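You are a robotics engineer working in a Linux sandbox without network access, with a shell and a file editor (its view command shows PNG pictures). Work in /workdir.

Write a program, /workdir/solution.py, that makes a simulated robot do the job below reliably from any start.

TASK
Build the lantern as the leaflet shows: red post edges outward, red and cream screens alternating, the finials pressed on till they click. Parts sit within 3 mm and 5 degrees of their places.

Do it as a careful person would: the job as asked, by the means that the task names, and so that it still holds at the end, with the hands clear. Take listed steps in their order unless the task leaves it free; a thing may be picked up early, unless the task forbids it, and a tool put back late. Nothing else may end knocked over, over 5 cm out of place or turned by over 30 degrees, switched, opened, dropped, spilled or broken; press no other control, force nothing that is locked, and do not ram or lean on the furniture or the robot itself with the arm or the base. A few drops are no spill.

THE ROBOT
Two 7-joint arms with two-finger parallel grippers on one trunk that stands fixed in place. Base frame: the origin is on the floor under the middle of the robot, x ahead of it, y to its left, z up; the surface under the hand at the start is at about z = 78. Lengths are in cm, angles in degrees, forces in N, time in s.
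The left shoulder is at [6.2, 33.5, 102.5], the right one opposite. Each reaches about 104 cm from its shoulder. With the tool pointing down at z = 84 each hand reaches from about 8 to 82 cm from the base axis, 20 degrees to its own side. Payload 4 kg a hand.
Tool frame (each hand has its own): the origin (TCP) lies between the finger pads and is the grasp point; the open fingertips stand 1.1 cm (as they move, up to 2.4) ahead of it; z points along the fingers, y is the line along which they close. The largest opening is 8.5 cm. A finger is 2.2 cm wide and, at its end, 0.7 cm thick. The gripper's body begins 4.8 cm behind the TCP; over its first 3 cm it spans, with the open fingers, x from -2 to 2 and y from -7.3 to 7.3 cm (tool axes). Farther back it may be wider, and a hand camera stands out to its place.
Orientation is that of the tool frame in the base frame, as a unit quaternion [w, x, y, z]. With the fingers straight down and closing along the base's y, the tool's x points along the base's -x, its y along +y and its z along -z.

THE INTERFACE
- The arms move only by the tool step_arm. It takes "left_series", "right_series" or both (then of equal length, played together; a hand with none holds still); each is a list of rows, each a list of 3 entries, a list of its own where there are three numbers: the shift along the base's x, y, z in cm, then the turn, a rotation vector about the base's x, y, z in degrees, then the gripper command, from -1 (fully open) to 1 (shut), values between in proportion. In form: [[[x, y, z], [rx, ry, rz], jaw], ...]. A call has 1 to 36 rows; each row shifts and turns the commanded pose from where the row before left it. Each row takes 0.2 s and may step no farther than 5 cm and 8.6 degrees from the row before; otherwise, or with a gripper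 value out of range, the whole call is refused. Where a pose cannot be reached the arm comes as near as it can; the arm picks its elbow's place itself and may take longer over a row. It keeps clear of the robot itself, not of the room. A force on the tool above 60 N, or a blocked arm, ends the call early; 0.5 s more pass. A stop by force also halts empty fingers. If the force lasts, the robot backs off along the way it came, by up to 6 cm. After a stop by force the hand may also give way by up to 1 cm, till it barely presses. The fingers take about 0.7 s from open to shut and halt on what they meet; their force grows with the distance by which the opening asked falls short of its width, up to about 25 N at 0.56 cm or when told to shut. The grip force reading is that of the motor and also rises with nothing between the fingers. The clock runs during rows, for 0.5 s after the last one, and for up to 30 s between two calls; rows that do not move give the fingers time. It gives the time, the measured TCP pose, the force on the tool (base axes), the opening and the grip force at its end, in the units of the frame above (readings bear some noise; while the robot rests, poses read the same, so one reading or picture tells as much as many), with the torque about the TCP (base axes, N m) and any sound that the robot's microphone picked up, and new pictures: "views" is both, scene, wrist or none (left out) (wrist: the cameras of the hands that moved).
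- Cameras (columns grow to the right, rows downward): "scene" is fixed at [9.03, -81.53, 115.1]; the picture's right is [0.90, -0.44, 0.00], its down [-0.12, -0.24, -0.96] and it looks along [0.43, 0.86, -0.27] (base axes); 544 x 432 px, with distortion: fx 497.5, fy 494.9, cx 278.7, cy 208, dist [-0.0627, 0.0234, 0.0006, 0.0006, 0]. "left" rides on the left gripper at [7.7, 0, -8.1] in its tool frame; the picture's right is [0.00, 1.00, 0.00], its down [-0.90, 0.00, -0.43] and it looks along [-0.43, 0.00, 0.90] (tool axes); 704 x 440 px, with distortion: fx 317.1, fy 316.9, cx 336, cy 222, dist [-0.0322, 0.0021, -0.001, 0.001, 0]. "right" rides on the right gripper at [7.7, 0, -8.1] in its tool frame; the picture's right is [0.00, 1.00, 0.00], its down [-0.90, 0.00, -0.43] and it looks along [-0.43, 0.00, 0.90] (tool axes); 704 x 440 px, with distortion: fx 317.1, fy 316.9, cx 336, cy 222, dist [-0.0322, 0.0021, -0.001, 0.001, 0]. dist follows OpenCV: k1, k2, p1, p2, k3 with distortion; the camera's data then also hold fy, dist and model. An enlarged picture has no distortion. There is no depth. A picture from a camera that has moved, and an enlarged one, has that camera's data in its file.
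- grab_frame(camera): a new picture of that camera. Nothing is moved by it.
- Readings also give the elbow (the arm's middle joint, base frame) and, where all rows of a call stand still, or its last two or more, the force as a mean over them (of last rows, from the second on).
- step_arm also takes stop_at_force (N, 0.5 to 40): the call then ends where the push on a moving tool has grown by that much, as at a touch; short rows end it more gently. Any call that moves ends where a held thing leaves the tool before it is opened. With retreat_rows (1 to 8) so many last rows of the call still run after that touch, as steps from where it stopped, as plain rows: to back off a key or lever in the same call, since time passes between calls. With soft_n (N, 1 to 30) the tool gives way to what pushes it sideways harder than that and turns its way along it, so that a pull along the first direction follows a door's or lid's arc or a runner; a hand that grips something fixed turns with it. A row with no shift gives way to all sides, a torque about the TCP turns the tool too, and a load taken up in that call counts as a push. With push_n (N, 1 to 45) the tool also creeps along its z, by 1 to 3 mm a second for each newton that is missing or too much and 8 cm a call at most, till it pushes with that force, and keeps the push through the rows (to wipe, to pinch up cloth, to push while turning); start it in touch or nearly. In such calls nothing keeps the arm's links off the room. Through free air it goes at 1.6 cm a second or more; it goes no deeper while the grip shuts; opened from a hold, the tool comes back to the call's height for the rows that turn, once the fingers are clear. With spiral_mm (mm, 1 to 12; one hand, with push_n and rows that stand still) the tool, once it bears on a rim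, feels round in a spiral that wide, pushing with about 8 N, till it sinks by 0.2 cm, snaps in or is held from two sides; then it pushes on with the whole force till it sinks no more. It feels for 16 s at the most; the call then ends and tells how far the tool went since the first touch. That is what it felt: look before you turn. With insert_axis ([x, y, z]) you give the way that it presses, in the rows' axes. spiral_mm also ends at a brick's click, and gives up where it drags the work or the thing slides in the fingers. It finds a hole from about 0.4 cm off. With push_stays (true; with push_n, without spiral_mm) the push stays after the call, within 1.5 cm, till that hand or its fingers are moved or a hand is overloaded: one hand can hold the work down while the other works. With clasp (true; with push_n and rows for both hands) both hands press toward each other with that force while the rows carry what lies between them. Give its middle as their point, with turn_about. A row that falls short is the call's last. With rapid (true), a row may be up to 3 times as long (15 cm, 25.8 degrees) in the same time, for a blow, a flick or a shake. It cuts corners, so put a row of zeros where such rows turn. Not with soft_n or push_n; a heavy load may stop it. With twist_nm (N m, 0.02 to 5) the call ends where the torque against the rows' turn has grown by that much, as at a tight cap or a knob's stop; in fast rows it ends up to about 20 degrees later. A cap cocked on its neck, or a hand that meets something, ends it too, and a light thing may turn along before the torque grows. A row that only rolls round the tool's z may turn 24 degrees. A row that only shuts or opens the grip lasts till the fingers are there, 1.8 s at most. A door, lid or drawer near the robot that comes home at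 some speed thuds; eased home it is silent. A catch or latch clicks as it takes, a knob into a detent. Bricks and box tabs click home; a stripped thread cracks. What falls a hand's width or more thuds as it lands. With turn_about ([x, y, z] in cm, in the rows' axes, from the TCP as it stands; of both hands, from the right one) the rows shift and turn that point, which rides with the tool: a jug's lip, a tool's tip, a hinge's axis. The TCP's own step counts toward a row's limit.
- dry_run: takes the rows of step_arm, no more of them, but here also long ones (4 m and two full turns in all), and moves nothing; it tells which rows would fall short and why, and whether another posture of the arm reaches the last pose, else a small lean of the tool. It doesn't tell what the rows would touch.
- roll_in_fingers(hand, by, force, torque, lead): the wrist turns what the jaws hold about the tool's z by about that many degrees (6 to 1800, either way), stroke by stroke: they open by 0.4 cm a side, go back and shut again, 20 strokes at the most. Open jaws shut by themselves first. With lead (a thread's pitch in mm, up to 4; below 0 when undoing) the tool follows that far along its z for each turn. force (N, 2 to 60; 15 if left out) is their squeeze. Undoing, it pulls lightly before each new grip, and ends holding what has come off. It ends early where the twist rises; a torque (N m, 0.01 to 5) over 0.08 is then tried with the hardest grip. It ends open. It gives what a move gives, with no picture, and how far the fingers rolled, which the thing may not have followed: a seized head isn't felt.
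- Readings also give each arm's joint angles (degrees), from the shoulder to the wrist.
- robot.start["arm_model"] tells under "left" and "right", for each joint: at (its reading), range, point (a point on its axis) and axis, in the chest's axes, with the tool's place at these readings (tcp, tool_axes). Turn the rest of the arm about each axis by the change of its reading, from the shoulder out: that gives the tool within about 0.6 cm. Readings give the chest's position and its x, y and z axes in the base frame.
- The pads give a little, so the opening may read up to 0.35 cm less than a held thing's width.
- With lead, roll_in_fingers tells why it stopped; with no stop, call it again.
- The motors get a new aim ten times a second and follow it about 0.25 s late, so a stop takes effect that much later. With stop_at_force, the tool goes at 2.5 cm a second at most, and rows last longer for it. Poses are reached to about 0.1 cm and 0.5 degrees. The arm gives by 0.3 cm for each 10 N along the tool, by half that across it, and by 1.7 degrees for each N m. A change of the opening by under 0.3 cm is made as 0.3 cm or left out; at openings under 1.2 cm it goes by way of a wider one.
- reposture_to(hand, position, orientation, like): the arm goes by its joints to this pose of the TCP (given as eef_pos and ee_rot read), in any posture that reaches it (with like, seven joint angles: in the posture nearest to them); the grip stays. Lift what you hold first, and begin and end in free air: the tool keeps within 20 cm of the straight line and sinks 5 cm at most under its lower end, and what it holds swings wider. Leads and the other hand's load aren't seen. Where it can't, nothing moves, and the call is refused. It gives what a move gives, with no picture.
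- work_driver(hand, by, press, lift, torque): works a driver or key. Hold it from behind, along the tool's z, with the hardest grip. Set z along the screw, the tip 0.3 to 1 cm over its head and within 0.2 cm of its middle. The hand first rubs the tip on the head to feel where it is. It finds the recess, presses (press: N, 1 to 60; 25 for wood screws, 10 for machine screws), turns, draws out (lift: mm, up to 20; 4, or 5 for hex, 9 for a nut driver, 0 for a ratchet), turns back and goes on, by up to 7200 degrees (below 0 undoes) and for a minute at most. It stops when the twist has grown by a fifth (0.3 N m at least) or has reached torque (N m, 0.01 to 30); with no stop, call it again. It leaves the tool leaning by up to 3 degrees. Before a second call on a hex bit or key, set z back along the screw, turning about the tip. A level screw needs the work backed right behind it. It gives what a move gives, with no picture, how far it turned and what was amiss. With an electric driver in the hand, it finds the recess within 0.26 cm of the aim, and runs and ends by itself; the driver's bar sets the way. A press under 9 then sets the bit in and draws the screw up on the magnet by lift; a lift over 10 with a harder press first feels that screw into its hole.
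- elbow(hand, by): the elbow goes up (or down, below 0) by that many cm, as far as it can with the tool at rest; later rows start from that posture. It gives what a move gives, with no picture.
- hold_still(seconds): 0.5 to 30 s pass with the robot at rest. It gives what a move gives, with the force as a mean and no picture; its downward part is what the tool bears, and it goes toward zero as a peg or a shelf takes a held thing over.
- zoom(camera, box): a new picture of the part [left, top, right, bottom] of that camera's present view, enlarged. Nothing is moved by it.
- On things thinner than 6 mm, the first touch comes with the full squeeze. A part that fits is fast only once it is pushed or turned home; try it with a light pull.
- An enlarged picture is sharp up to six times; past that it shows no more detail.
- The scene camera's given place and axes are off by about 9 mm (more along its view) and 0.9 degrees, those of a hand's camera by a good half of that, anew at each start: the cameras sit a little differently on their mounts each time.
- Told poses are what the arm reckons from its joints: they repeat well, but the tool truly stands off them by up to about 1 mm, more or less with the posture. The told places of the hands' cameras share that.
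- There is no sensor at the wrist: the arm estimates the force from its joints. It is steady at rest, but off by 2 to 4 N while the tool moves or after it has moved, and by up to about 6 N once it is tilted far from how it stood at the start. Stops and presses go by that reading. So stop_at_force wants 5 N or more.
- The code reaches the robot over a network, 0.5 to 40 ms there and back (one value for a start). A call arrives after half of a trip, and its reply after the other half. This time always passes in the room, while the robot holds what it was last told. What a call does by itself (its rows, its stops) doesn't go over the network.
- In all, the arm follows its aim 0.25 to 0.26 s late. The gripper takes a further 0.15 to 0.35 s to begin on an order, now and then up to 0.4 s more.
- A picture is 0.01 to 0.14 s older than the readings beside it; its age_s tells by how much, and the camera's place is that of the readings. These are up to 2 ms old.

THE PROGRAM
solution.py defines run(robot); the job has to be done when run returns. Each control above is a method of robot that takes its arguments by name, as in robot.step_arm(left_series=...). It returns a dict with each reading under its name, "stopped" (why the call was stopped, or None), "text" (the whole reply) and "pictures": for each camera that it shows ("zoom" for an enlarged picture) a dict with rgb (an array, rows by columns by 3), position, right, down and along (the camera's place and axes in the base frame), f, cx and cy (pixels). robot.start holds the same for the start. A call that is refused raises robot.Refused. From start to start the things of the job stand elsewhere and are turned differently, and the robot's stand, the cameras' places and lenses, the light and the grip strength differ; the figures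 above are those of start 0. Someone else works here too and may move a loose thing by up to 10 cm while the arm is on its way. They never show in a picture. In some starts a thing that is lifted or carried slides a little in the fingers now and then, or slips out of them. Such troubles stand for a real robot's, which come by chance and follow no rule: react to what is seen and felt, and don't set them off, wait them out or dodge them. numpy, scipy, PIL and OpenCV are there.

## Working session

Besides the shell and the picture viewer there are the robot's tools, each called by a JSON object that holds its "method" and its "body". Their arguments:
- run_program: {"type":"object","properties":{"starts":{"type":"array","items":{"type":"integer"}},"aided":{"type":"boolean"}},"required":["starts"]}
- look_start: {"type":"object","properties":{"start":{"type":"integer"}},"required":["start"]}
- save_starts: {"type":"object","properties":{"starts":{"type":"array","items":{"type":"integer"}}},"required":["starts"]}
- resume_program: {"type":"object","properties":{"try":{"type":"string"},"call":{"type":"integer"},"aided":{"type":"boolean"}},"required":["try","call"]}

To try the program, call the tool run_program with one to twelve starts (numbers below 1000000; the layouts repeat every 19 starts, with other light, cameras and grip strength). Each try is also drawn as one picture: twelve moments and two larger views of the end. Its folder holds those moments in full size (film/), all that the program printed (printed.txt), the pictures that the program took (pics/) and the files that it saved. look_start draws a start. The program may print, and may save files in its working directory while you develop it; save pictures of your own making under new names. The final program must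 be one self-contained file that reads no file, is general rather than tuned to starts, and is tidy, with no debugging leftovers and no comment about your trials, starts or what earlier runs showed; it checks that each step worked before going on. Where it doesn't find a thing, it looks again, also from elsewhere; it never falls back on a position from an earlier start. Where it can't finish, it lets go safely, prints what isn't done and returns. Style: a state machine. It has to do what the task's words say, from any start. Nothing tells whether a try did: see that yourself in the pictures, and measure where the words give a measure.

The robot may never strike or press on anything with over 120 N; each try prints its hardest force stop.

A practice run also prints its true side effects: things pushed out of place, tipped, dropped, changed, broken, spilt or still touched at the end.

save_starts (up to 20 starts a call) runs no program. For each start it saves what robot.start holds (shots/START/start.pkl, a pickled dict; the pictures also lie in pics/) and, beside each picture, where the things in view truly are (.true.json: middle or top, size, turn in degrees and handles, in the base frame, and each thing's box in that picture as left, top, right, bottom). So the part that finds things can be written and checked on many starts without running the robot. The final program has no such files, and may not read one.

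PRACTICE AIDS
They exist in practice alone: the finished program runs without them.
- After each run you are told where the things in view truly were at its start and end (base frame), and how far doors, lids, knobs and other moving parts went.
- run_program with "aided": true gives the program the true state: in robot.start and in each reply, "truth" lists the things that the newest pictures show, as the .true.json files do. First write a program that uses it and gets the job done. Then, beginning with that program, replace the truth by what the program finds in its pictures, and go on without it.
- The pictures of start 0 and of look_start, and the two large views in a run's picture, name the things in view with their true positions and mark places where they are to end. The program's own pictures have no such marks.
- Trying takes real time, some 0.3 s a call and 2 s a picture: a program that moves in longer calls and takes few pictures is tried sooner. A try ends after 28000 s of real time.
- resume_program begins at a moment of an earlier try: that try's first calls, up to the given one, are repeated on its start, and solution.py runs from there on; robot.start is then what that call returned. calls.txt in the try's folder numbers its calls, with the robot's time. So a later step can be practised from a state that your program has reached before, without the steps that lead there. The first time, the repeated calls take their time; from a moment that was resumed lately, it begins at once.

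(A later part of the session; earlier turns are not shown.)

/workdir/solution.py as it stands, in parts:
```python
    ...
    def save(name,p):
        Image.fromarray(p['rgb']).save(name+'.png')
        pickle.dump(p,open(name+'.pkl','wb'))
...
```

View /workdir/runs/002_start0/leaf_scene.png

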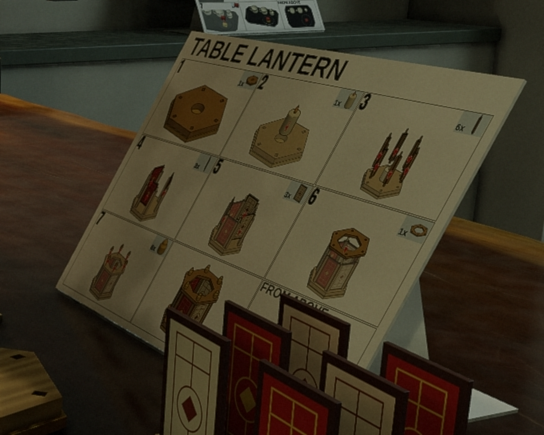

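```bash
cd /workdir/runs/002_start0; python3 -c "
from PIL import Image
ims=[Image.open(n+'.png').rotate(180) for n in ['leaf_l','leafz2','leafz1','leafz0']]
print([i.size for i in ims])
M=Image.new('RGB',(1408,900))
for i,im in enumerate(ims): M.paste(im,((i%2)*704,(i//2)*450))
M.save('/tmp/a.png')
ims=[Image.open(n+'.png') for n in ['lz0','lz1','lz2','rz0','rz1','card_scene']]
print([i.size for i in ims])
M=Image.new('RGB',(1408,1650))
for i,im in enumerate(ims): M.paste(im,((i%2)*704,(i//2)*550))
M.save('/tmp/b.png')
"
```

```text
[(704, 440), (704, 442), (704, 442), (704, 442)]
[(704, 442), (704, 442), (704, 442), (704, 442), (704, 442), (544, 435)]
```

View /tmp/a.png

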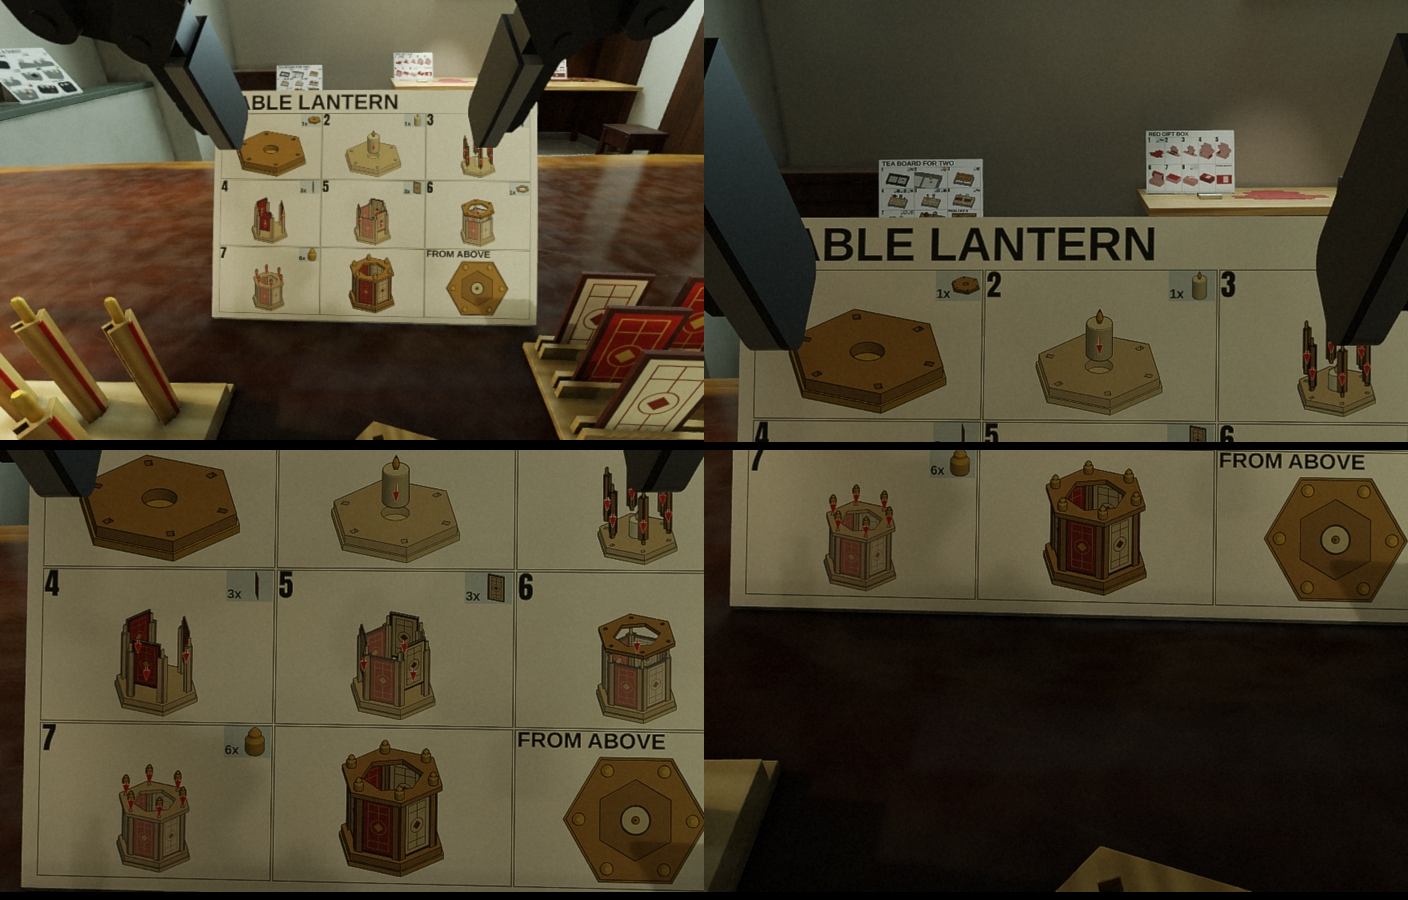

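View /tmp/b.png

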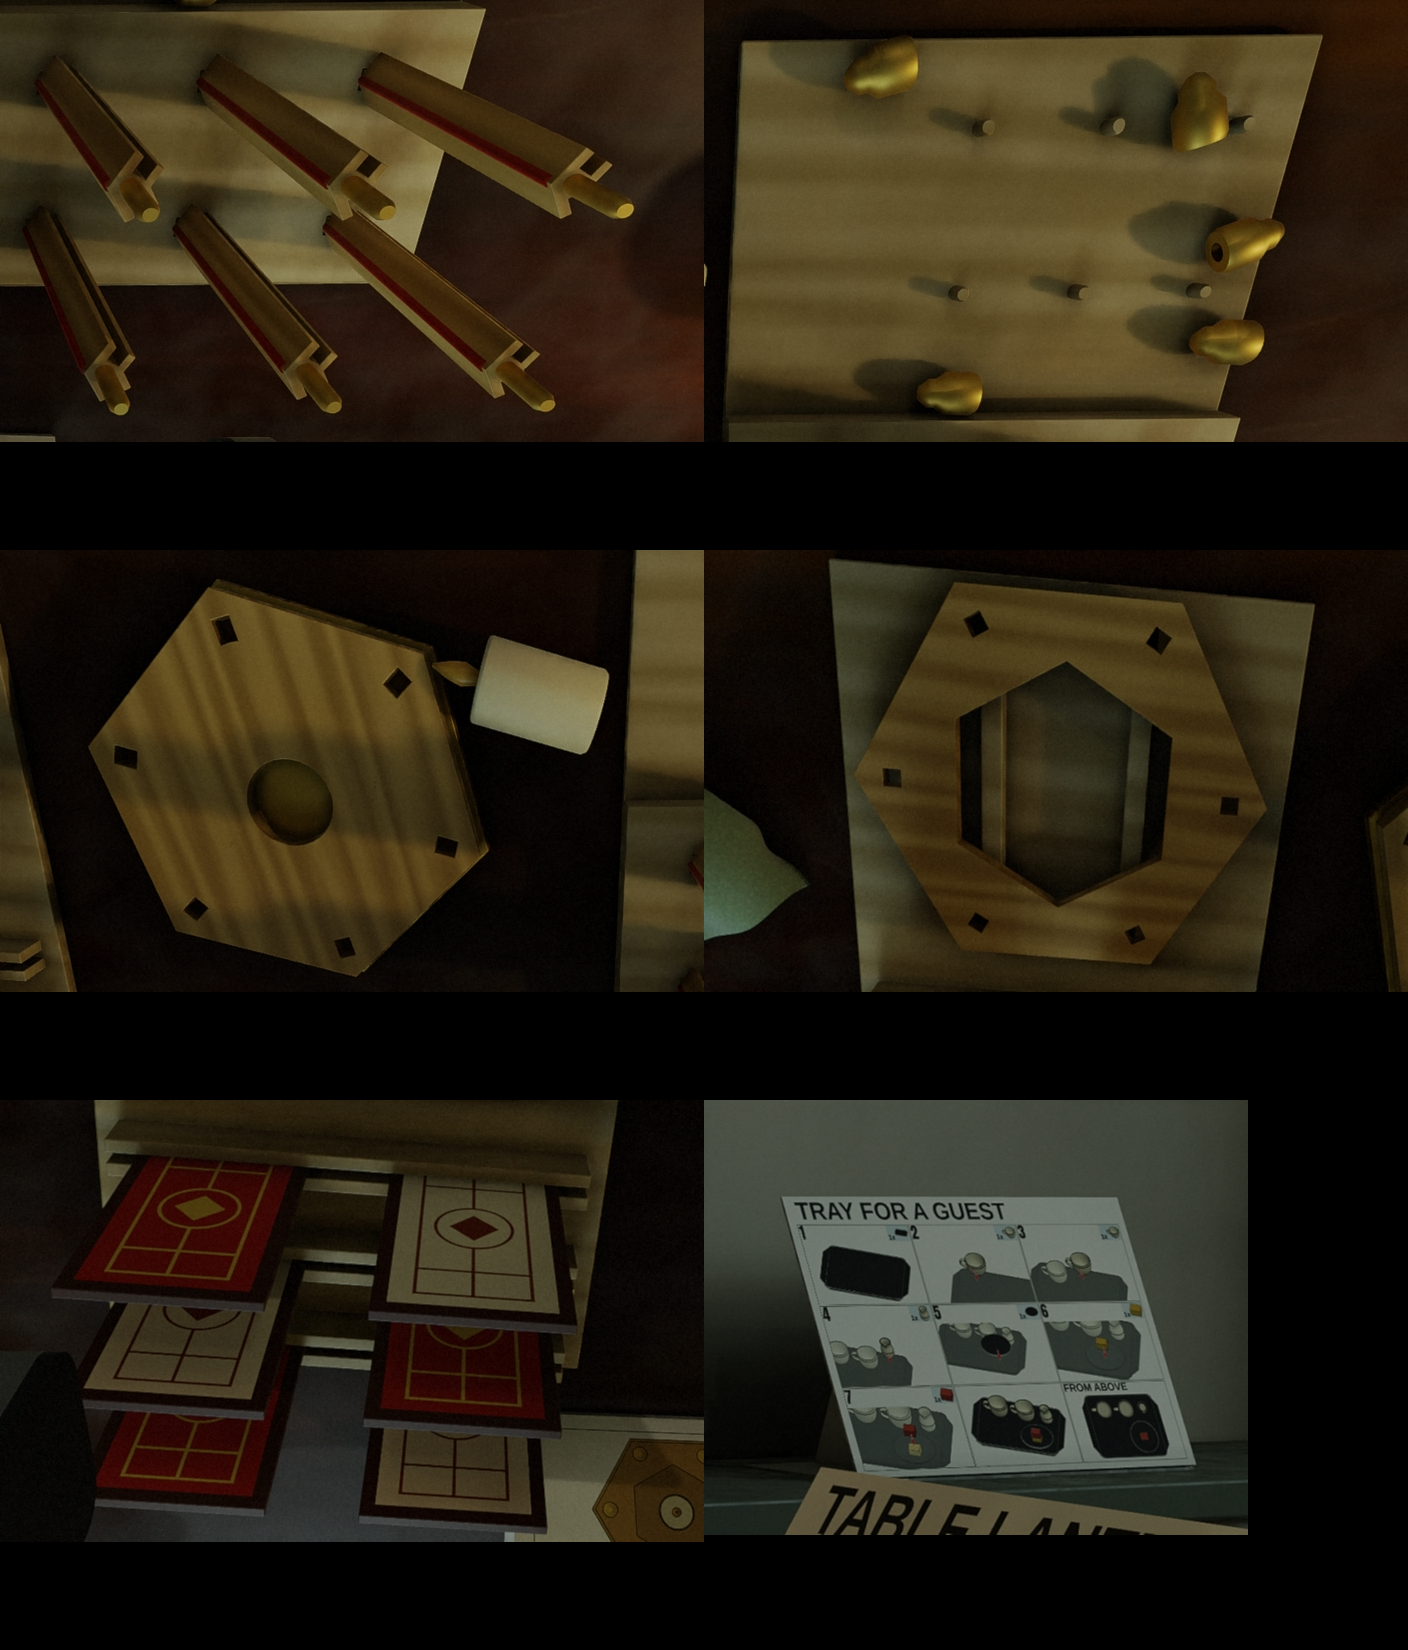

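```bash
cd /workdir; python3 -c "
import json,pickle,numpy as np
for s in range(19):
    th={}
    for c in ['scene','left','right']:
        for t in json.load(open(f'shots/{s}/pics/000_{c}.true.json'))['things']:
            th[(t['name'],tuple(t['centre']))]=t
    P=np.array([t['centre'][:2]+[t['yaw']] for t in th.values() if 'post' in t['name']])
    S=np.array([t['centre'][:2]+[t['yaw']] for t in th.values() if 'screen' in t['name']])
    d=pickle.load(open(f'shots/{s}/start.pkl','rb'))
    print(s,len(P),P.mean(0).round(1),sorted(set(P[:,2])),len(S),S.mean(0).round(1),d['left_eef_pos'],d['right_eef_pos'],d['chest position'], d['pictures']['left']['f'], d['pictures']['left']['cx'],d['pictures']['left']['dist'][:2], d['pictures']['right']['f'],d['pictures']['scene']['position'])
"; python3 -c "
from PIL import Image
im=Image.open('/tmp/m_left_1.png').crop((0,0,2112,1320)); im.resize((1690,1056)).save('/tmp/a.png')
im=Image.open('/tmp/m_right_1.png').crop((0,0,2112,1320)); im.resize((1690,1056)).save('/tmp/b.png')"
```

```text
0 6 [ 51.5  25.1 -90. ] [np.float64(-90.0)] 6 [ 57.  -29.2 -95. ] [45.05, 9.24, 110.89] [39.69, -23.27, 112.41] [-0.01, 0.01, 102.5] 317.1 336.0 [-0.0322  0.0021] 317.1 [  9.03 -81.53 115.1 ]
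1 6 [  58.6   20.7 -100. ] [np.float64(-100.0)] 6 [ 62.1 -34.3 -93. ] [44.94, 9.73, 110.32] [47.39, -26.57, 109.03] [-0.01, 0.01, 102.48] 317.1 336.0 [-0.0322  0.0021] 317.1 [ 21.16 116.29 124.84]
2 6 [ 51.5  25.2 -90. ] [np.float64(-90.0)] 6 [ 56.4 -26.4 -91. ] [43.21, 15.78, 106.82] [40.26, -22.29, 109.81] [0.01, -0.01, 102.49] 317.1 336.0 [-0.0322  0.0021] 317.1 [ 11.09  70.86 129.1 ]
3 6 [ 51.5  25.1 -90. ] [np.float64(-90.0)] 6 [ 57.1 -28.5 -88. ] [44.02, 13.24, 107.93] [46.94, -27.4, 106.5] [-0.0, -0.0, 102.49] 317.1 336.0 [-0.0322  0.0021] 317.1 [ 16.53  80.64 114.01]
4 6 [ 51.5  25.1 -90. ] [np.float64(-90.0)] 6 [ 57.2 -26.5 -94. ] [45.54, 6.84, 104.85] [45.61, -29.55, 104.13] [-0.01, -0.01, 102.46] 317.1 336.0 [-0.0322  0.0021] 317.1 [  16.81 -117.61  121.51]
5 6 [ 51.5  25.1 -90. ] [np.float64(-90.0)] 6 [ 56.6 -26.6 -85. ] [44.04, 13.24, 106.69] [47.34, -26.81, 105.53] [0.0, 0.0, 102.47] 317.1 336.0 [-0.0322  0.0021] 317.1 [ 18.89  82.76 117.27]
6 6 [ 46.5  20.1 -90. ] [np.float64(-90.0)] 6 [ 51.4 -34.7 -92. ] [44.83, 10.14, 109.1] [40.53, -36.26, 109.46] [0.0, 0.0, 102.48] 317.1 336.0 [-0.0322  0.0021] 317.1 [ 24.88 -87.2  124.94]
7 6 [ 53.8  26.1 -92. ] [np.float64(-92.0)] 6 [ 56.6 -29.4 -95. ] [45.07, 9.16, 112.25] [45.43, -29.84, 102.81] [0.01, 0.01, 102.47] 317.1 336.0 [-0.0322  0.0021] 317.1 [ 29.71 114.29 137.05]
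8 6 [ 56.5  25.2 -90. ] [np.float64(-90.0)] 6 [ 61.4 -27.3 -87. ] [43.93, 13.53, 113.24] [40.07, -22.64, 113.18] [-0.0, 0.0, 102.49] 317.1 336.0 [-0.0322  0.0021] 317.1 [ 42.5  -80.86 129.15]
9 6 [ 51.5  25.1 -90. ] [np.float64(-90.0)] 6 [ 56.2 -26.9 -92. ] [43.29, 15.27, 105.38] [41.24, -20.36, 111.71] [0.01, -0.01, 102.5] 317.1 336.0 [-0.0322  0.0021] 317.1 [  30.5  -122.42  115.47]
10 6 [ 66.5  20.1 -90. ] [np.float64(-90.0)] 6 [ 71. -33. -93.] [43.56, 14.76, 105.09] [45.05, -30.43, 108.41] [0.0, 0.0, 102.47] 317.1 336.0 [-0.0322  0.0021] 317.1 [ 19.89 -85.71 123.63]
11 6 [ 51.5  20.1 -90. ] [np.float64(-90.0)] 6 [ 57.1 -33.1 -88. ] [54.19, 3.65, 107.44] [50.86, -39.25, 106.4] [0.01, -0.02, 102.48] 317.1 336.0 [-0.0322  0.0021] 317.1 [ 19.95 -87.58 119.51]
12 6 [ 51.5  25.1 -90. ] [np.float64(-90.0)] 6 [ 56.4 -25.1 -90. ] [44.17, 12.68, 109.09] [44.85, -30.72, 106.39] [-0.01, -0.01, 102.49] 317.1 336.0 [-0.0322  0.0021] 317.1 [ 12.61  77.87 122.82]
13 6 [ 61.5  20.2 -90. ] [np.float64(-90.0)] 6 [ 66.4 -33.6 -87. ] [52.31, 14.76, 103.01] [50.21, -37.57, 104.11] [-0.01, 0.01, 102.49] 317.1 336.0 [-0.0322  0.0021] 317.1 [ 39.44  84.31 110.73]
14 6 [ 51.5  25.1 -90. ] [np.float64(-90.0)] 6 [ 56.4 -27.3 -91. ] [52.28, 14.91, 102.86] [44.42, -31.35, 109.38] [0.0, 0.01, 102.48] 317.1 336.0 [-0.0322  0.0021] 317.1 [ 20.28  77.86 112.65]
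15 6 [ 51.5  25.2 -90. ] [np.float64(-90.0)] 6 [ 56.8 -28.7 -95. ] [45.28, 8.08, 103.79] [40.45, -21.9, 113.02] [-0.01, -0.02, 102.48] 317.1 336.0 [-0.0322  0.0021] 317.1 [ 10.34 -70.47 130.68]
16 6 [ 51.5  25.1 -90. ] [np.float64(-90.0)] 6 [ 55.8 -29.5 -89. ] [45.27, 8.02, 112.11] [46.65, -27.89, 108.21] [0.01, -0.0, 102.47] 317.1 336.0 [-0.0322  0.0021] 317.1 [ 35.17 -87.   113.32]
17 6 [ 51.5  20.1 -90. ] [np.float64(-90.0)] 6 [ 55.9 -32.5 -89. ] [45.21, 8.38, 108.66] [42.62, -33.75, 112.12] [-0.02, -0.0, 102.46] 317.1 336.0 [-0.0322  0.0021] 317.1 [ 19.36 108.87 134.27]
18 6 [ 51.7  24.7 -89. ] [np.float64(-89.0)] 6 [ 55.8 -27.3 -87. ] [42.71, 17.02, 111.01] [41.65, -19.59, 110.21] [-0.0, -0.01, 102.5] 317.1 336.0 [-0.0322  0.0021] 317.1 [ 23.18 117.7  135.16]
```

View /tmp/a.png

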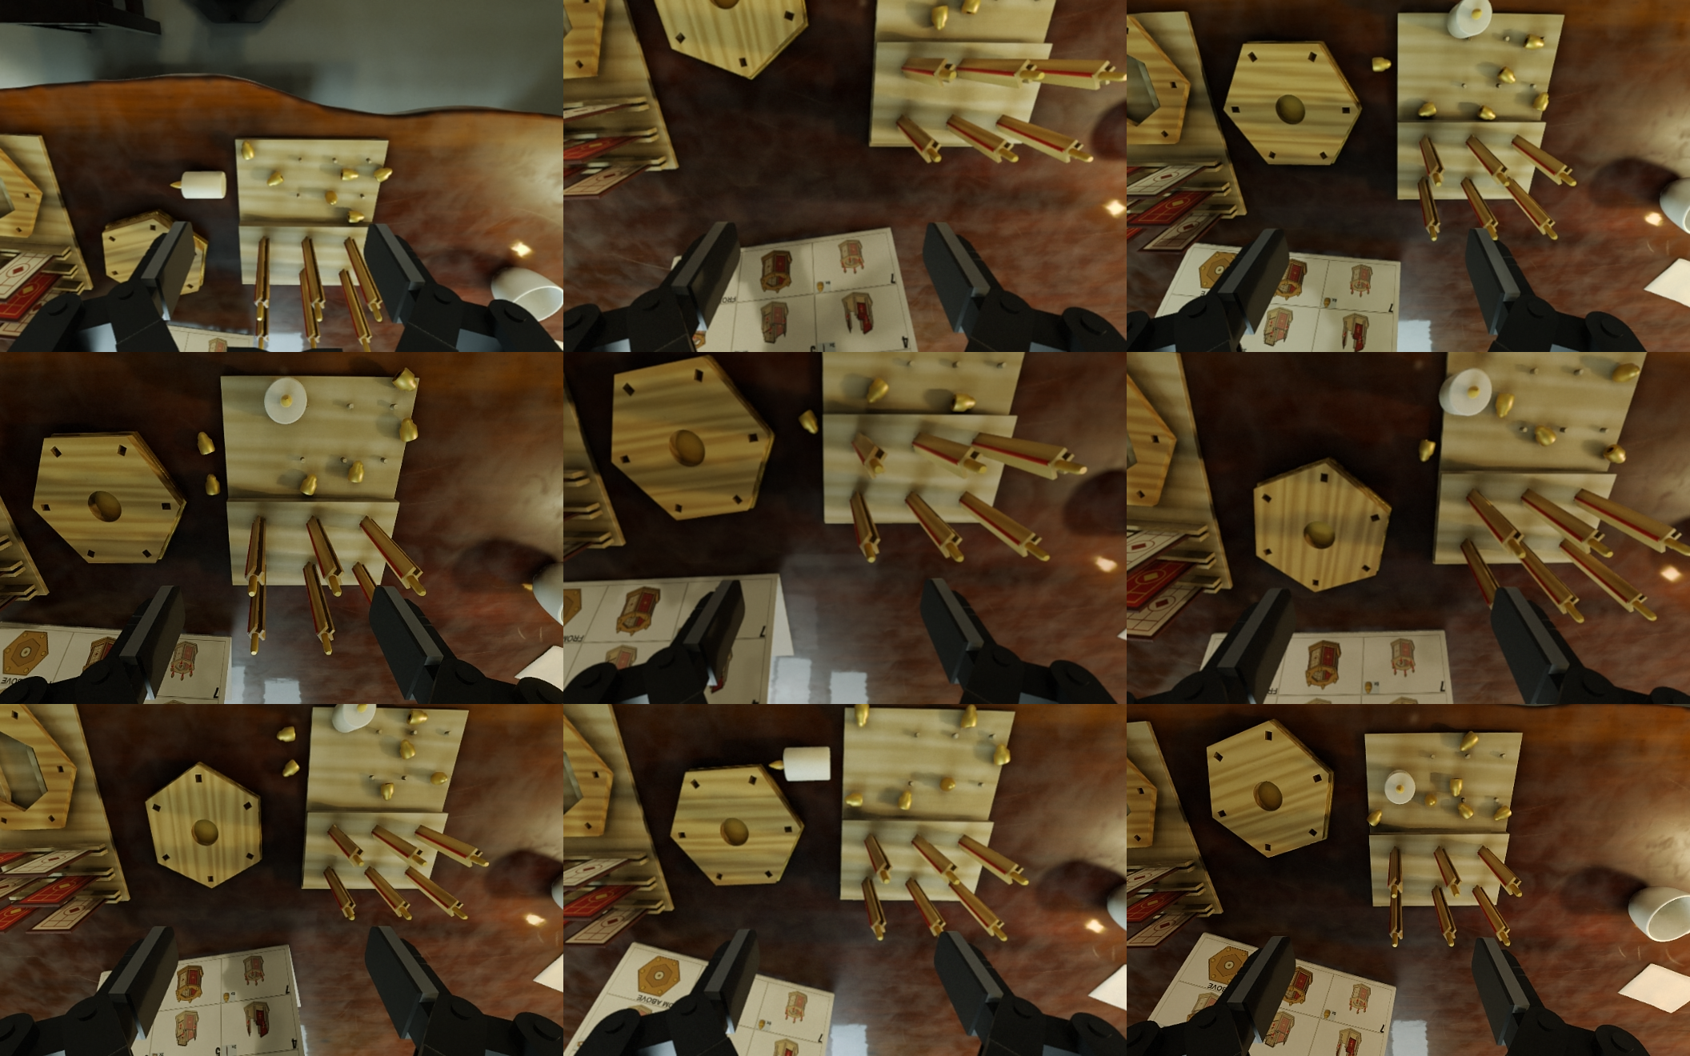

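View /tmp/b.png

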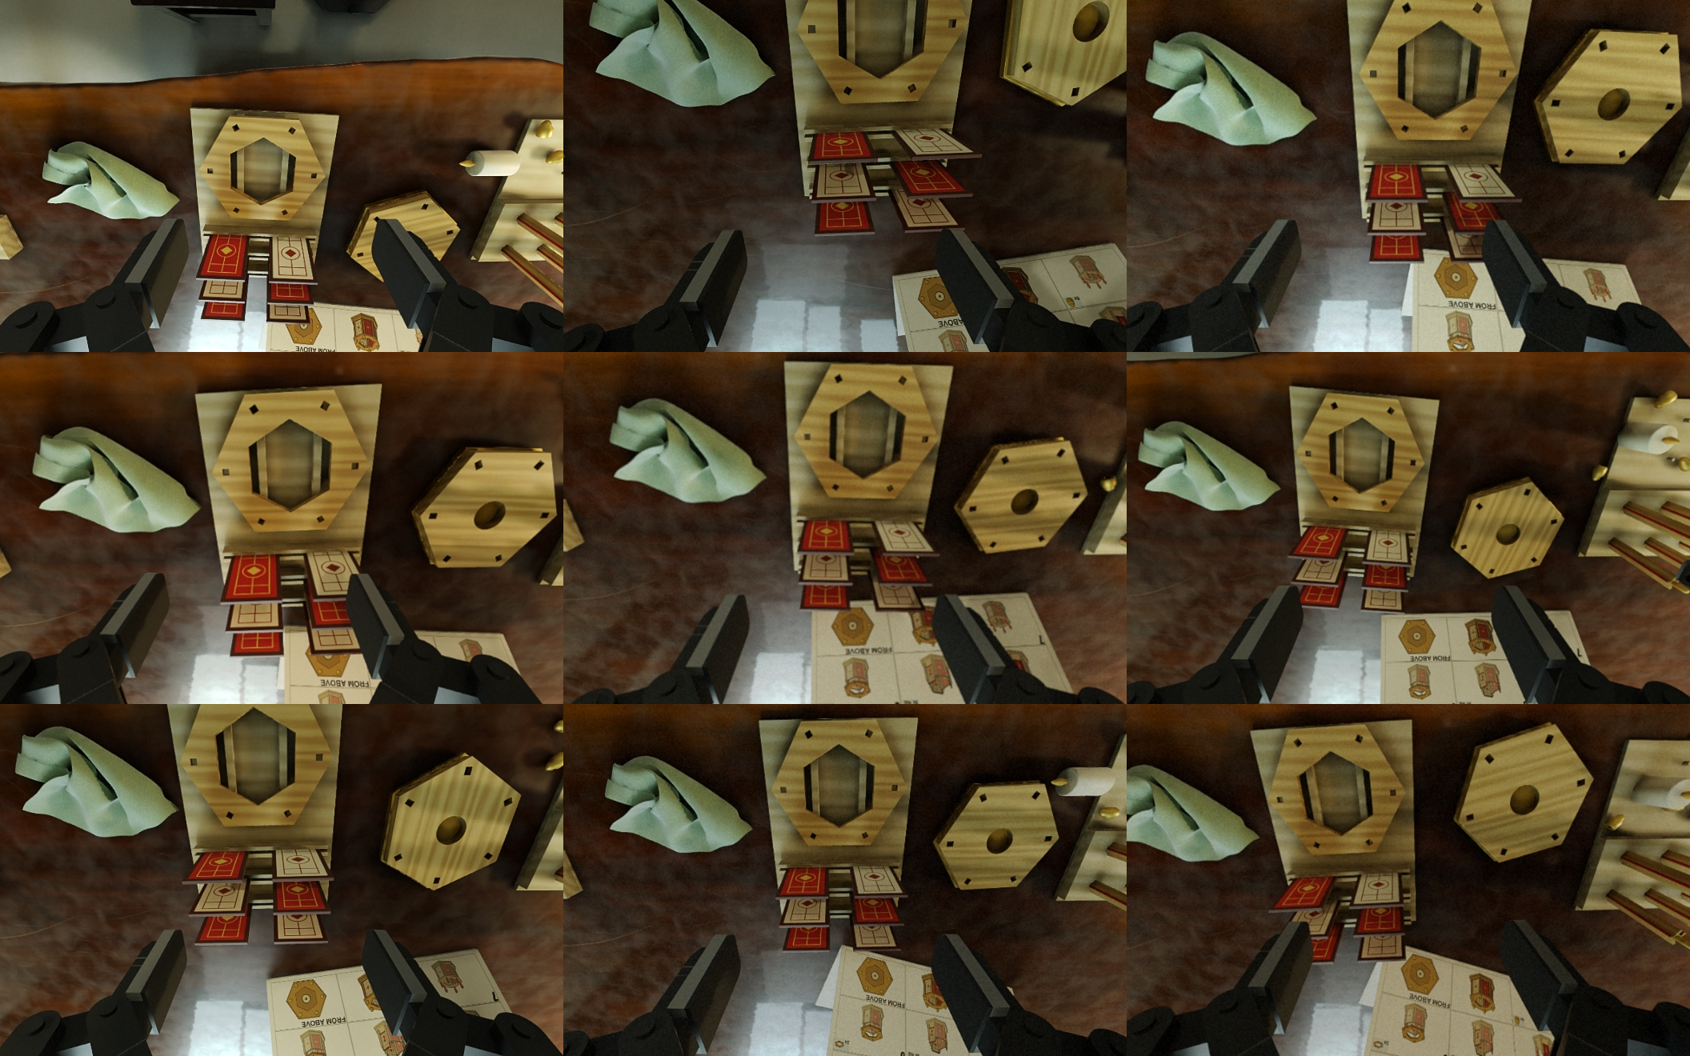

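```bash
cd /workdir; mkdir -p dev; cat > dev/xlib.py <<'EOF'
import numpy as np, pickle, time
from PIL import Image
from scipy.spatial.transform import Rotation as Rot
def quat(q): return Rot.from_quat([q[1],q[2],q[3],q[0]]).as_matrix()
def rz(a): return Rot.from_euler('z',a,degrees=True).as_matrix()
def ry(a): return Rot.from_euler('y',a,degrees=True).as_matrix()
def rx(a): return Rot.from_euler('x',a,degrees=True).as_matrix()
DOWN=np.diag([-1.,1,-1])
MR=np.array([[0,1,0],[-.903,0,-.4297],[-.4297,0,.903]]).T
MP=np.array([7.7,0,-8.1])
def tool(yaw,tilt=0): return rz(yaw)@ry(-tilt)@DOWN
class X:
    def __init__(s,robot):
        s.robot=robot; s.r=robot.start; s.jaw={'left':-1,'right':-1}; s.log=[]
    def pose(s,h): return np.array(s.r[h+'_eef_pos']),quat(s.r[h+'_ee_rot'])
    def show(s,h,tag=''):
        r=s.r
        print(tag,'t',r['clock'],h,r[h+'_eef_pos'],r[h+'_ee_rot'],'F',r[h+'_wrist_force'],'T',r[h+'_wrist_torque'],'o',r[h+'_opening'],r[h+'_gripper_force'],'q',r[h+'_joint angles'],'STOP',r['stopped'])
        extra=[l for l in r['text'].split('\n') if not l.startswith(('left_','right_','chest','clock')) and 'joints allow' not in l]
        if extra: print('    >>',extra)
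    def rows(s,h,rows,tag='',**k):
        s.r=s.robot.step_arm(**{h+'_series':[[list(map(float,a)),list(map(float,b)),float(c)] for a,b,c in rows]},**k); s.show(h,tag); return s.r
    def go(s,h,p,R=None,step=4,tag='',hold=0,**k):
        p0,R0=s.pose(h)
        R=R0 if R is None else R
        d=np.array(p)-p0; rv=np.degrees(Rot.from_matrix(R@R0.T).as_rotvec())
        n=int(max(1,np.ceil(np.linalg.norm(d)/step),np.ceil(np.linalg.norm(rv)/8)))
        return s.rows(h,[[d/n,rv/n,s.jaw[h]]]*n+[[[0]*3,[0]*3,s.jaw[h]]]*hold,tag,**k)
    def by(s,h,d,n=1,tag='',rv=(0,0,0),**k):
        return s.rows(h,[[np.array(d)/n,np.array(rv)/n,s.jaw[h]]]*n,tag,**k)
    def grip(s,h,j,n=1,**k):
        s.jaw[h]=j
        return s.rows(h,[[[0]*3,[0]*3,j]]*n,'grip',**k)
    def save(s,name,p,h=None):
        Image.fromarray(p['rgb']).save(name+'.png')
        p=dict(p); p['r']={k:v for k,v in s.r.items() if k not in('pictures','text')}
        pickle.dump(p,open(name+'.pkl','wb'))
    def aim(s,h,target,dist,yaw,tilt,**k):
        R=tool(yaw,tilt); c=np.array(target)-dist*(R@MR[:,2])
        return s.go(h,c-R@MP,R,hold=1,**k)
    def shot(s,h,name):
        r=s.robot.grab_frame(camera=h); s.save(name,r['pictures'][h]); return r
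    def zoom(s,h,name,target,size,mover=None):
        p,R=s.pose(h); v=(R@MR).T@(np.array(target)-p-R@MP)
        u=336+317*v[0]/v[2]; w=222+317*v[1]/v[2]; hh=max(37,317*size/v[2]/2); hw=hh*1.6
        u=np.clip(u,hw,704-hw); w=np.clip(w,hh,440-hh)
        r=s.robot.zoom(camera=h,box=[int(u-hw),int(w-hh),int(u+hw),int(w+hh)]); s.save(name,r['pictures']['zoom']); return r
EOF
cat > dev/e1.py <<'EOF'
def run(robot):
    x=X(robot); L='left'; Rr='right'
    t=time.time()
    x.go(Rr,[38,-35,112],tool(0))
    x.aim(L,[48,18.1,93],16,0,-25); x.zoom(L,'post_top',[48,18.1,93],3.5)
    x.aim(L,[48,18.1,93],18,0,15); x.zoom(L,'post_obl',[48,18.1,93],5)
    x.zoom(L,'post_foot',[48,18.1,80.5],6)
    x.aim(L,[44.6,-2.9,80.7],30,0,-25); x.zoom(L,'base_all',[44.6,-2.9,80.7],21)
    s=np.array([44.6,-2.9,80.7])+rz(13+120)@[8,0,0]
    s=np.array([44.6,-2.9,80.7])+rz(13+180)@[8,0,0]
    x.aim(L,s,16,0,-25); x.zoom(L,'sock_top',s,3.5)
    x.aim(L,s,17,0,0); x.zoom(L,'sock_obl',s,3.5)
    x.aim(L,[44.6,-2.9,80.7],18,0,10); x.zoom(L,'well_obl',[44.6,-2.9,80.7],7)
    x.go(L,[35,15,105],tool(0))
    x.aim(L,[32.2,19,79.7],16,0,-25); x.zoom(L,'fin_top',[32.2,19,79.7],3.8)
    x.aim(L,[37,27,79.7],25,0,-25); x.zoom(L,'tray_top',[37,27,79.7],16)
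    x.aim(L,[39,28,79.7],20,0,25); x.zoom(L,'tray_obl',[39,29,79.7],7)
    x.go(L,[35,15,105],tool(0))
    # post pick
    x.go(L,[48,18.1,102],tool(0)); x.grip(L,0.0)
    x.go(L,[48,18.1,92],tool(0)); x.grip(L,1); x.grip(L,1,2)
    x.shot(L,'post_held0')
    x.by(L,[0,0,0.5],2,hold=0) if 0 else x.by(L,[0,0,0.5],2)
    x.by(L,[0,0,3],3)
    x.go(L,[44,5,106],tool(0),hold=1)
    x.shot(L,'post_held1'); x.zoom(L,'post_held1z',[44,5,94],5)
    x.go(Rr,[42,-25,108],tool(0))
    x.aim(Rr,[44,5,98],28,90,55); x.shot(Rr,'side_all')
    x.zoom(Rr,'side_tenon',[44,5,94],6); x.zoom(Rr,'side_grip',[44,5,107],10)
    x.go(L,[44,5,106],tool(90),hold=1)
    x.zoom(Rr,'side90_tenon',[44,5,94],6); x.zoom(Rr,'side90_grip',[44,5,107],10); x.shot(Rr,'side90_all')
    x.go(L,[44,5,106],tool(0),hold=1)
    x.go(Rr,[42,-25,108],tool(0))
    x.aim(Rr,[40.1,-27.8,81],30,0,-25); x.zoom(Rr,'ring_all',[40.1,-27.8,81],21)
    x.aim(Rr,[40.1,-27.8,81],28,0,20); x.zoom(Rr,'ring_obl',[40.1,-27.8,81],18)
    x.go(Rr,[45,-25,108],tool(0))
    x.aim(Rr,[56,-29,90],22,0,-20); x.zoom(Rr,'scr_top',[56,-29,90],15)
    # insert
    s=np.array([44.6,-2.9,80.7])+rz(13+240)@[8,0,0]
    x.go(Rr,[38,-35,112],tool(0))
    print(time.time()-t)
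EOF
cat dev/xlib.py dev/e1.py > solution.py
python3 -c "
import pickle,numpy as np,sys
sys.path.insert(0,'dev')
from xlib import *
for s in range(6):
    d=pickle.load(open(f'shots/{s}/start.pkl','rb'))
    for h in ['left','right']:
        p=d['pictures'][h]; R=quat(d[h+'_ee_rot']); 
        C=np.array([p['right'],p['down'],p['along']]).T
        print(s,h,(R.T@(p['position']-d[h+'_eef_pos'])).round(2),np.degrees(Rot.from_matrix(MR.T@R.T@C).as_rotvec()).round(2))
"
```

```text
0 left [ 7.57  0.03 -8.24] [ 0.01 -0.01  0.06]
0 right [ 7.64 -0.09 -8.08] [0.   0.02 0.11]
1 left [ 7.81 -0.08 -8.19] [-0.06  0.   -0.02]
1 right [ 7.77  0.02 -8.09] [-0.05  0.05 -0.05]
2 left [ 7.78  0.08 -8.2 ] [ 0.03 -0.01 -0.1 ]
2 right [ 7.67  0.1  -8.1 ] [ 0.09 -0.02 -0.01]
3 left [ 7.62  0.   -8.21] [-0.09 -0.04  0.02]
3 right [ 7.65 -0.04 -8.07] [-0.02  0.01  0.02]
4 left [ 7.68  0.16 -8.2 ] [-0.08  0.01 -0.01]
4 right [ 7.6   0.05 -8.05] [-0.02 -0.01  0.06]
5 left [ 7.58  0.02 -8.22] [ 0.04 -0.02  0.06]
5 right [ 7.63 -0.08 -8.13] [0.05 0.03 0.06]
```

{"method": "run_program", "body": {"starts": [0], "aided": true}}

```text
start 0: the program ran to its end; ended at 59 s after 52 calls; force stops 0; side effects: lan post2 is still touched; picture: runs/003_start0/film.png
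truly, at the start (base frame, cm): lantern base middle [44.6, -2.9, 79.3], turned 13.0 degrees; battery candle middle [39.5, 8.4, 80.0], turned -16.0 degrees; top ring middle [40.1, -27.8, 80.5], turned -95.0 degrees; lantern post middle [48.0, 32.1, 86.7], turned -90.0 degrees; lantern screen middle [52.1, -34.0, 84.7], turned -95.0 degrees; lantern post middle [48.0, 25.1, 86.7], turned -90.0 degrees; lantern screen middle [52.9, -23.6, 84.7], turned -95.0 degrees; lantern post middle [48.0, 18.1, 86.7], turned -90.0 degrees; lantern screen middle [57.4, -24.0, 84.7], turned -95.0 degrees; lantern post middle [55.0, 32.1, 86.7], turned -90.0 degrees; lantern screen middle [56.6, -34.3, 84.7], turned -95.0 degrees; lantern post middle [55.0, 25.1, 86.7], turned -90.0 degrees; lantern screen middle [61.1, -34.7, 84.7], turned -95.0 degrees; lantern post middle [55.0, 18.1, 86.7], turned -90.0 degrees; lantern screen middle [61.9, -24.3, 84.7], turned -95.0 degrees; brass finial middle [32.2, 19.0, 79.7], turned -72.0 degrees
truly, at the end (base frame, cm): lantern base middle [44.6, -2.9, 79.3], turned 13.0 degrees; battery candle middle [39.5, 8.4, 80.0], turned -16.0 degrees; top ring middle [40.1, -27.8, 80.5], turned -95.0 degrees; lantern post middle [48.0, 32.1, 86.7], turned -90.0 degrees; lantern screen middle [52.1, -34.0, 84.7], turned -95.0 degrees; lantern post middle [48.0, 25.1, 86.7], turned -90.0 degrees; lantern screen middle [52.9, -23.6, 84.7], turned -95.0 degrees; lantern post middle [44.1, 5.0, 100.6], turned -90.0 degrees; lantern screen middle [57.4, -24.0, 84.7], turned -95.0 degrees; lantern post middle [55.0, 32.1, 86.7], turned -90.0 degrees; lantern screen middle [56.6, -34.3, 84.7], turned -95.0 degrees; lantern post middle [55.0, 25.1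, 86.7], turned -90.0 degrees; lantern screen middle [61.1, -34.7, 84.7], turned -95.0 degrees; lantern post middle [55.0, 18.1, 86.7], turned -90.0 degrees; lantern screen middle [61.9, -24.3, 84.7], turned -95.0 degrees; brass finial middle [32.4, 19.1, 79.7], turned 14.0 degrees
57.6, 149.7] STOP None
grip t 30.1 left [47.92, 18.06, 92.11] [-0.001, -0.003, 1.0, 0.001] F [-0.7, 1.1, -0.8] T [-0.06, 0.13, 0.06] o 1.73 25.0 q [5.1, 27.6, -21.0, 97.0, 11.4, 57.6, 149.7] STOP None
 t 31.2 left [47.91, 18.06, 92.58] [-0.001, -0.003, 1.0, 0.001] F [-0.7, 0.6, -1.7] T [-0.04, 0.12, -0.07] o 1.73 24.7 q [4.9, 27.3, -21.1, 96.6, 11.2, 58.3, 149.8] STOP None
 t 32.3 left [47.92, 18.07, 95.59] [-0.001, -0.003, 1.0, 0.001] F [-0.8, 0.8, -1.1] T [-0.13, -0.08, -0.07] o 1.73 24.6 q [4.3, 25.2, -21.9, 93.6, 10.3, 63.2, 150.6] STOP None
 t 34.0 left [44.03, 4.95, 105.91] [-0.001, 0.002, 1.0, -0.002] F [-1.1, 1.8, 0.3] T [-0.22, -0.1, 0.09] o 1.73 24.9 q [21.1, 24.5, -24.0, 75.1, 9.6, 82.4, 135.8] STOP None
 t 35.6 right [41.98, -24.97, 107.99] [0.0, 0.0, 1.0, 0.0] F [-0.8, -2.9, -0.9] T [0.35, -0.14, -0.09] o 8.51 0.1 q [-41.4, 23.5, -77.9, 90.0, 23.1, 85.2, 142.5] STOP None
 t 39.3 right [44.05, -11.7, 104.4] [0.324, -0.622, 0.634, 0.325] F [1.5, -1.6, -0.3] T [0.47, 0.33, 0.33] o 8.51 0.1 q [-8.6, 105.7, -171.8, 110.1, 82.4, 117.1, 175.5] STOP None
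 t 43.0 left [44.05, 5.05, 106.09] [-0.003, -0.707, 0.708, 0.0] F [0.1, 1.5, -0.6] T [-0.14, 0.02, 0.03] o 1.73 25.0 q [31.7, 22.8, -6.6, 75.1, 2.3, 82.3, 52.0] STOP None
 t 46.6 left [44.03, 5.03, 105.98] [0.0, -0.003, 1.0, -0.003] F [-0.4, 0.3, 0.1] T [0.02, -0.09, 0.08] o 1.73 24.9 q [21.1, 24.3, -23.9, 75.1, 9.5, 82.3, 135.4] STOP None
 t 49.7 right [41.93, -24.99, 108.06] [0.0, 0.001, 1.0, 0.0] F [-0.6, 0.2, -1.0] T [-0.03, 0.01, -0.14] o 8.51 0.1 q [-38.5, 45.8, -106.3, 90.0, 44.7, 101.6, 116.9] STOP None
 t 51.2 right [43.44, -27.7, 100.37] [-0.219, -0.003, 0.976, 0.002] F [0.2, 0.1, 0.1] T [0.18, 0.11, -0.05] o 8.51 0.1 q [-29.4, 54.6, -82.0, 77.5, 35.0, 108.0, 131.3] STOP None
 t 53.4 right [30.19, -27.92, 95.72] [0.174, 0.002, 0.985, -0.003] F [-0.6, -0.2, -0.7] T [0.09, -0.04, -0.03] o 8.51 0.1 q [-73.8, 32.4, -126.2, 139.6, 51.0, 59.5, 98.6] STOP None
 t 55.1 right [44.94, -24.99, 107.98] [0.0, -0.003, 1.0, 0.003] F [1.0, -1.4, -1.4] T [0.24, 0.14, -0.08] o 8.51 0.0 q [-38.0, 38.1, -91.5, 85.3, 38.0, 94.3, 130.0] STOP None
 t 56.9 right [58.44, -28.98, 101.68] [-0.174, 0.004, 0.985, -0.002] F [-1.5, -1.2, -1.1] T [0.2, -0.1, -0.1] o 8.51 0.1 q [-11.7, 58.0, -61.5, 38.7, 40.8, 117.6, 154.7] STOP None
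 t 58.9 right [37.9, -34.98, 111.98] [0.004, -0.002, 1.0, 0.001] F [-0.2, -1.5, 0.3] T [0.24, 0.0, -0.16] o 8.51 0.0 q [-73.5, 22.5, -97.5, 90.9, 22.4, 91.7, 156.5] STOP None
76.04289674758911
```

```bash
cd /workdir; cat > dev/mont.py <<'EOF'
import sys
from PIL import Image, ImageDraw
import numpy as np
def mont(files,out,cols=2,w=704,gamma=0.7):
    ims=[]
    for f in files:
        im=Image.open(f).convert('RGB')
        if im.size[0]!=w: im=im.resize((w,int(im.size[1]*w/im.size[0])))
        im=Image.fromarray((255*(np.array(im)/255.)**gamma).astype('uint8'))
        ImageDraw.Draw(im).text((3,3),f.split('/')[-1][:-4],fill=(0,255,255)); ims.append(im)
    h=max(i.size[1] for i in ims)
    M=Image.new('RGB',(w*cols,h*((len(ims)+cols-1)//cols)))
    for i,im in enumerate(ims): M.paste(im,((i%cols)*w,(i//cols)*h))
    M.save(out)
if __name__=='__main__':
    a=sys.argv[1:]
    d=a[3]
    mont([(d+'/'+n+('' if n.endswith('.png') else '.png')) if d!='-' else n for n in a[4:]],a[0],int(a[1]),int(a[2]))
EOF
python3 dev/mont.py /tmp/a.png 2 704 runs/003_start0 post_top post_obl post_foot base_all sock_top sock_obl; python3 dev/mont.py /tmp/b.png 2 704 runs/003_start0 post_held1 post_held1z side_tenon side_grip side90_tenon side90_grip; head -20 runs/003_start0/printed.txt | cut -c1-200
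```

```text
 t 1.1 right [37.97, -35.01, 112.02] [0.003, 0.0, 1.0, 0.003] F [0.8, -1.6, -0.2] T [0.34, 0.02, 0.05] o 8.51 0.1 q [-74.0, 20.6, -95.1, 90.6, 20.3, 90.8, 159.1] STOP None
 t 2.8 left [51.4, 18.11, 98.37] [-0.216, 0.0, 0.976, -0.001] F [-0.7, 0.0, -0.1] T [0.09, -0.04, 0.03] o 8.51 0.1 q [5.7, 46.1, -20.0, 56.2, 5.0, 102.9, 157.2] STOP None
 t 4.9 left [45.8, 18.11, 100.91] [0.129, 0.0, 0.992, 0.001] F [0.0, 1.0, 0.2] T [-0.22, 0.18, -0.08] o 8.51 0.0 q [5.9, 10.4, -22.3, 105.1, 13.6, 52.7, 145.5] STOP None
 t 7.3 left [47.98, -2.89, 100.14] [-0.215, -0.001, 0.977, -0.002] F [-0.9, 1.3, 0.2] T [-0.19, -0.03, 0.04] o 8.51 0.2 q [27.0, 56.0, -23.8, 33.0, 2.6, 111.8, 136.4] STOP None
 t 9.1 left [40.15, -4.69, 86.02] [-0.218, 0.0, 0.976, 0.002] F [-0.9, 1.3, 0.2] T [-0.23, -0.13, 0.06] o 8.51 0.0 q [27.5, 53.8, -23.8, 66.2, 1.6, 81.0, 134.2] STOP None
 t 10.8 left [37.16, -4.7, 88.09] [0.0, 0.003, 1.0, -0.002] F [0.2, 0.7, 0.2] T [-0.03, 0.04, -0.13] o 8.51 0.1 q [38.3, 35.4, -18.8, 91.7, 13.0, 54.9, 119.0] STOP None
 t 12.1 left [43.23, -2.88, 88.65] [0.087, -0.002, 0.996, 0.003] F [-1.4, 0.8, 0.2] T [-0.15, -0.1, -0.07] o 8.51 0.1 q [39.3, 33.9, -14.1, 93.2, 21.0, 49.4, 116.0] STOP None
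 t 14.2 left [34.87, 15.02, 105.07] [0.003, 0.0, 1.0, -0.003] F [-0.3, 1.6, 0.0] T [-0.13, 0.04, -0.09] o 8.51 0.1 q [13.9, 5.6, -19.4, 100.2, 1.8, 74.1, 146.2] STOP None
 t 16.1 left [35.74, 18.97, 85.0] [-0.218, 0.001, 0.976, 0.002] F [-1.1, 1.5, 0.0] T [-0.13, -0.12, 0.09] o 8.51 0.1 q [9.2, 36.6, -13.2, 102.9, -1.0, 64.9, 159.2] STOP None
 t 17.8 left [40.27, 26.97, 94.16] [-0.216, -0.002, 0.976, 0.0] F [-1.0, 0.6, -0.1] T [-0.12, -0.05, 0.13] o 8.51 0.0 q [-1.0, 30.8, -12.4, 91.7, 1.6, 82.6, 168.1] STOP None
 t 20.2 left [34.63, 27.92, 88.9] [0.18, -0.002, 0.984, -0.001] F [-0.8, 0.6, 0.2] T [-0.04, 0.04, -0.07] o 8.51 0.0 q [5.5, 2.7, -10.5, 145.3, 26.8, 13.6, 138.8] STOP None
    >> ['left hand out of reach, approached as far as the arm can: row 7 (row 7: joint 4 at its end (1 is at the shoulder); short by 0.8 cm and 4.0 degrees)']
 t 22.2 left [34.91, 15.05, 105.02] [0.001, 0.0, 1.0, 0.001] F [-0.8, 2.0, -0.3] T [-0.31, -0.01, -0.06] o 8.51 0.0 q [13.4, 6.0, -20.4, 99.8, 2.3, 74.5, 145.7] STOP None
 t 24.2 left [48.05, 18.0, 102.08] [0.0, 0.0, 1.0, 0.001] F [-0.2, 0.3, 0.6] T [0.05, 0.12, 0.03] o 8.51 0.1 q [4.6, 21.9, -21.7, 85.7, 8.3, 74.0, 152.8] STOP None
grip t 26.3 left [48.12, 18.1, 101.97] [0.0, 0.0, 1.0, 0.001] F [-0.5, 0.6, 0.5] T [0.0, 0.03, 0.04] o 4.23 0.0 q [4.5, 21.9, -21.7, 85.8, 8.4, 73.9, 153.0] STOP None
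 t 27.4 left [48.0, 18.02, 92.07] [0.0, 0.001, 1.0, 0.001] F [-0.5, 0.4, -0.7] T [0.03, 0.08, 0.05] o 4.23 0.0 q [5.1, 27.7, -21.0, 97.0, 11.5, 57.5, 149.9] STOP None
grip t 29.2 left [47.92, 18.06, 92.11] [-0.001, -0.003, 1.0, 0.001] F [-0.7, 1.2, -0.9] T [-0.06, 0.12, 0.06] o 1.73 25.1 q [5.1, 27.6, -21.0, 97.0, 11.4, 57.6, 149.7] STOP None
grip t 30.1 left [47.92, 18.06, 92.11] [-0.001, -0.003, 1.0, 0.001] F [-0.7, 1.1, -0.8] T [-0.06, 0.13, 0.06] o 1.73 25.0 q [5.1, 27.6, -21.0, 97.0, 11.4, 57.6, 149.7] STOP None
 t 31.2 left [47.91, 18.06, 92.58] [-0.001, -0.003, 1.0, 0.001] F [-0.7, 0.6, -1.7] T [-0.04, 0.12, -0.07] o 1.73 24.7 q [4.9, 27.3, -21.1, 96.6, 11.2, 58.3, 149.8] STOP None
 t 32.3 left [47.92, 18.07, 95.59] [-0.001, -0.003, 1.0, 0.001] F [-0.8, 0.8, -1.1] T [-0.13, -0.08, -0.07] o 1.73 24.6 q [4.3, 25.2, -21.9, 93.6, 10.3, 63.2, 150.6] STOP None
```

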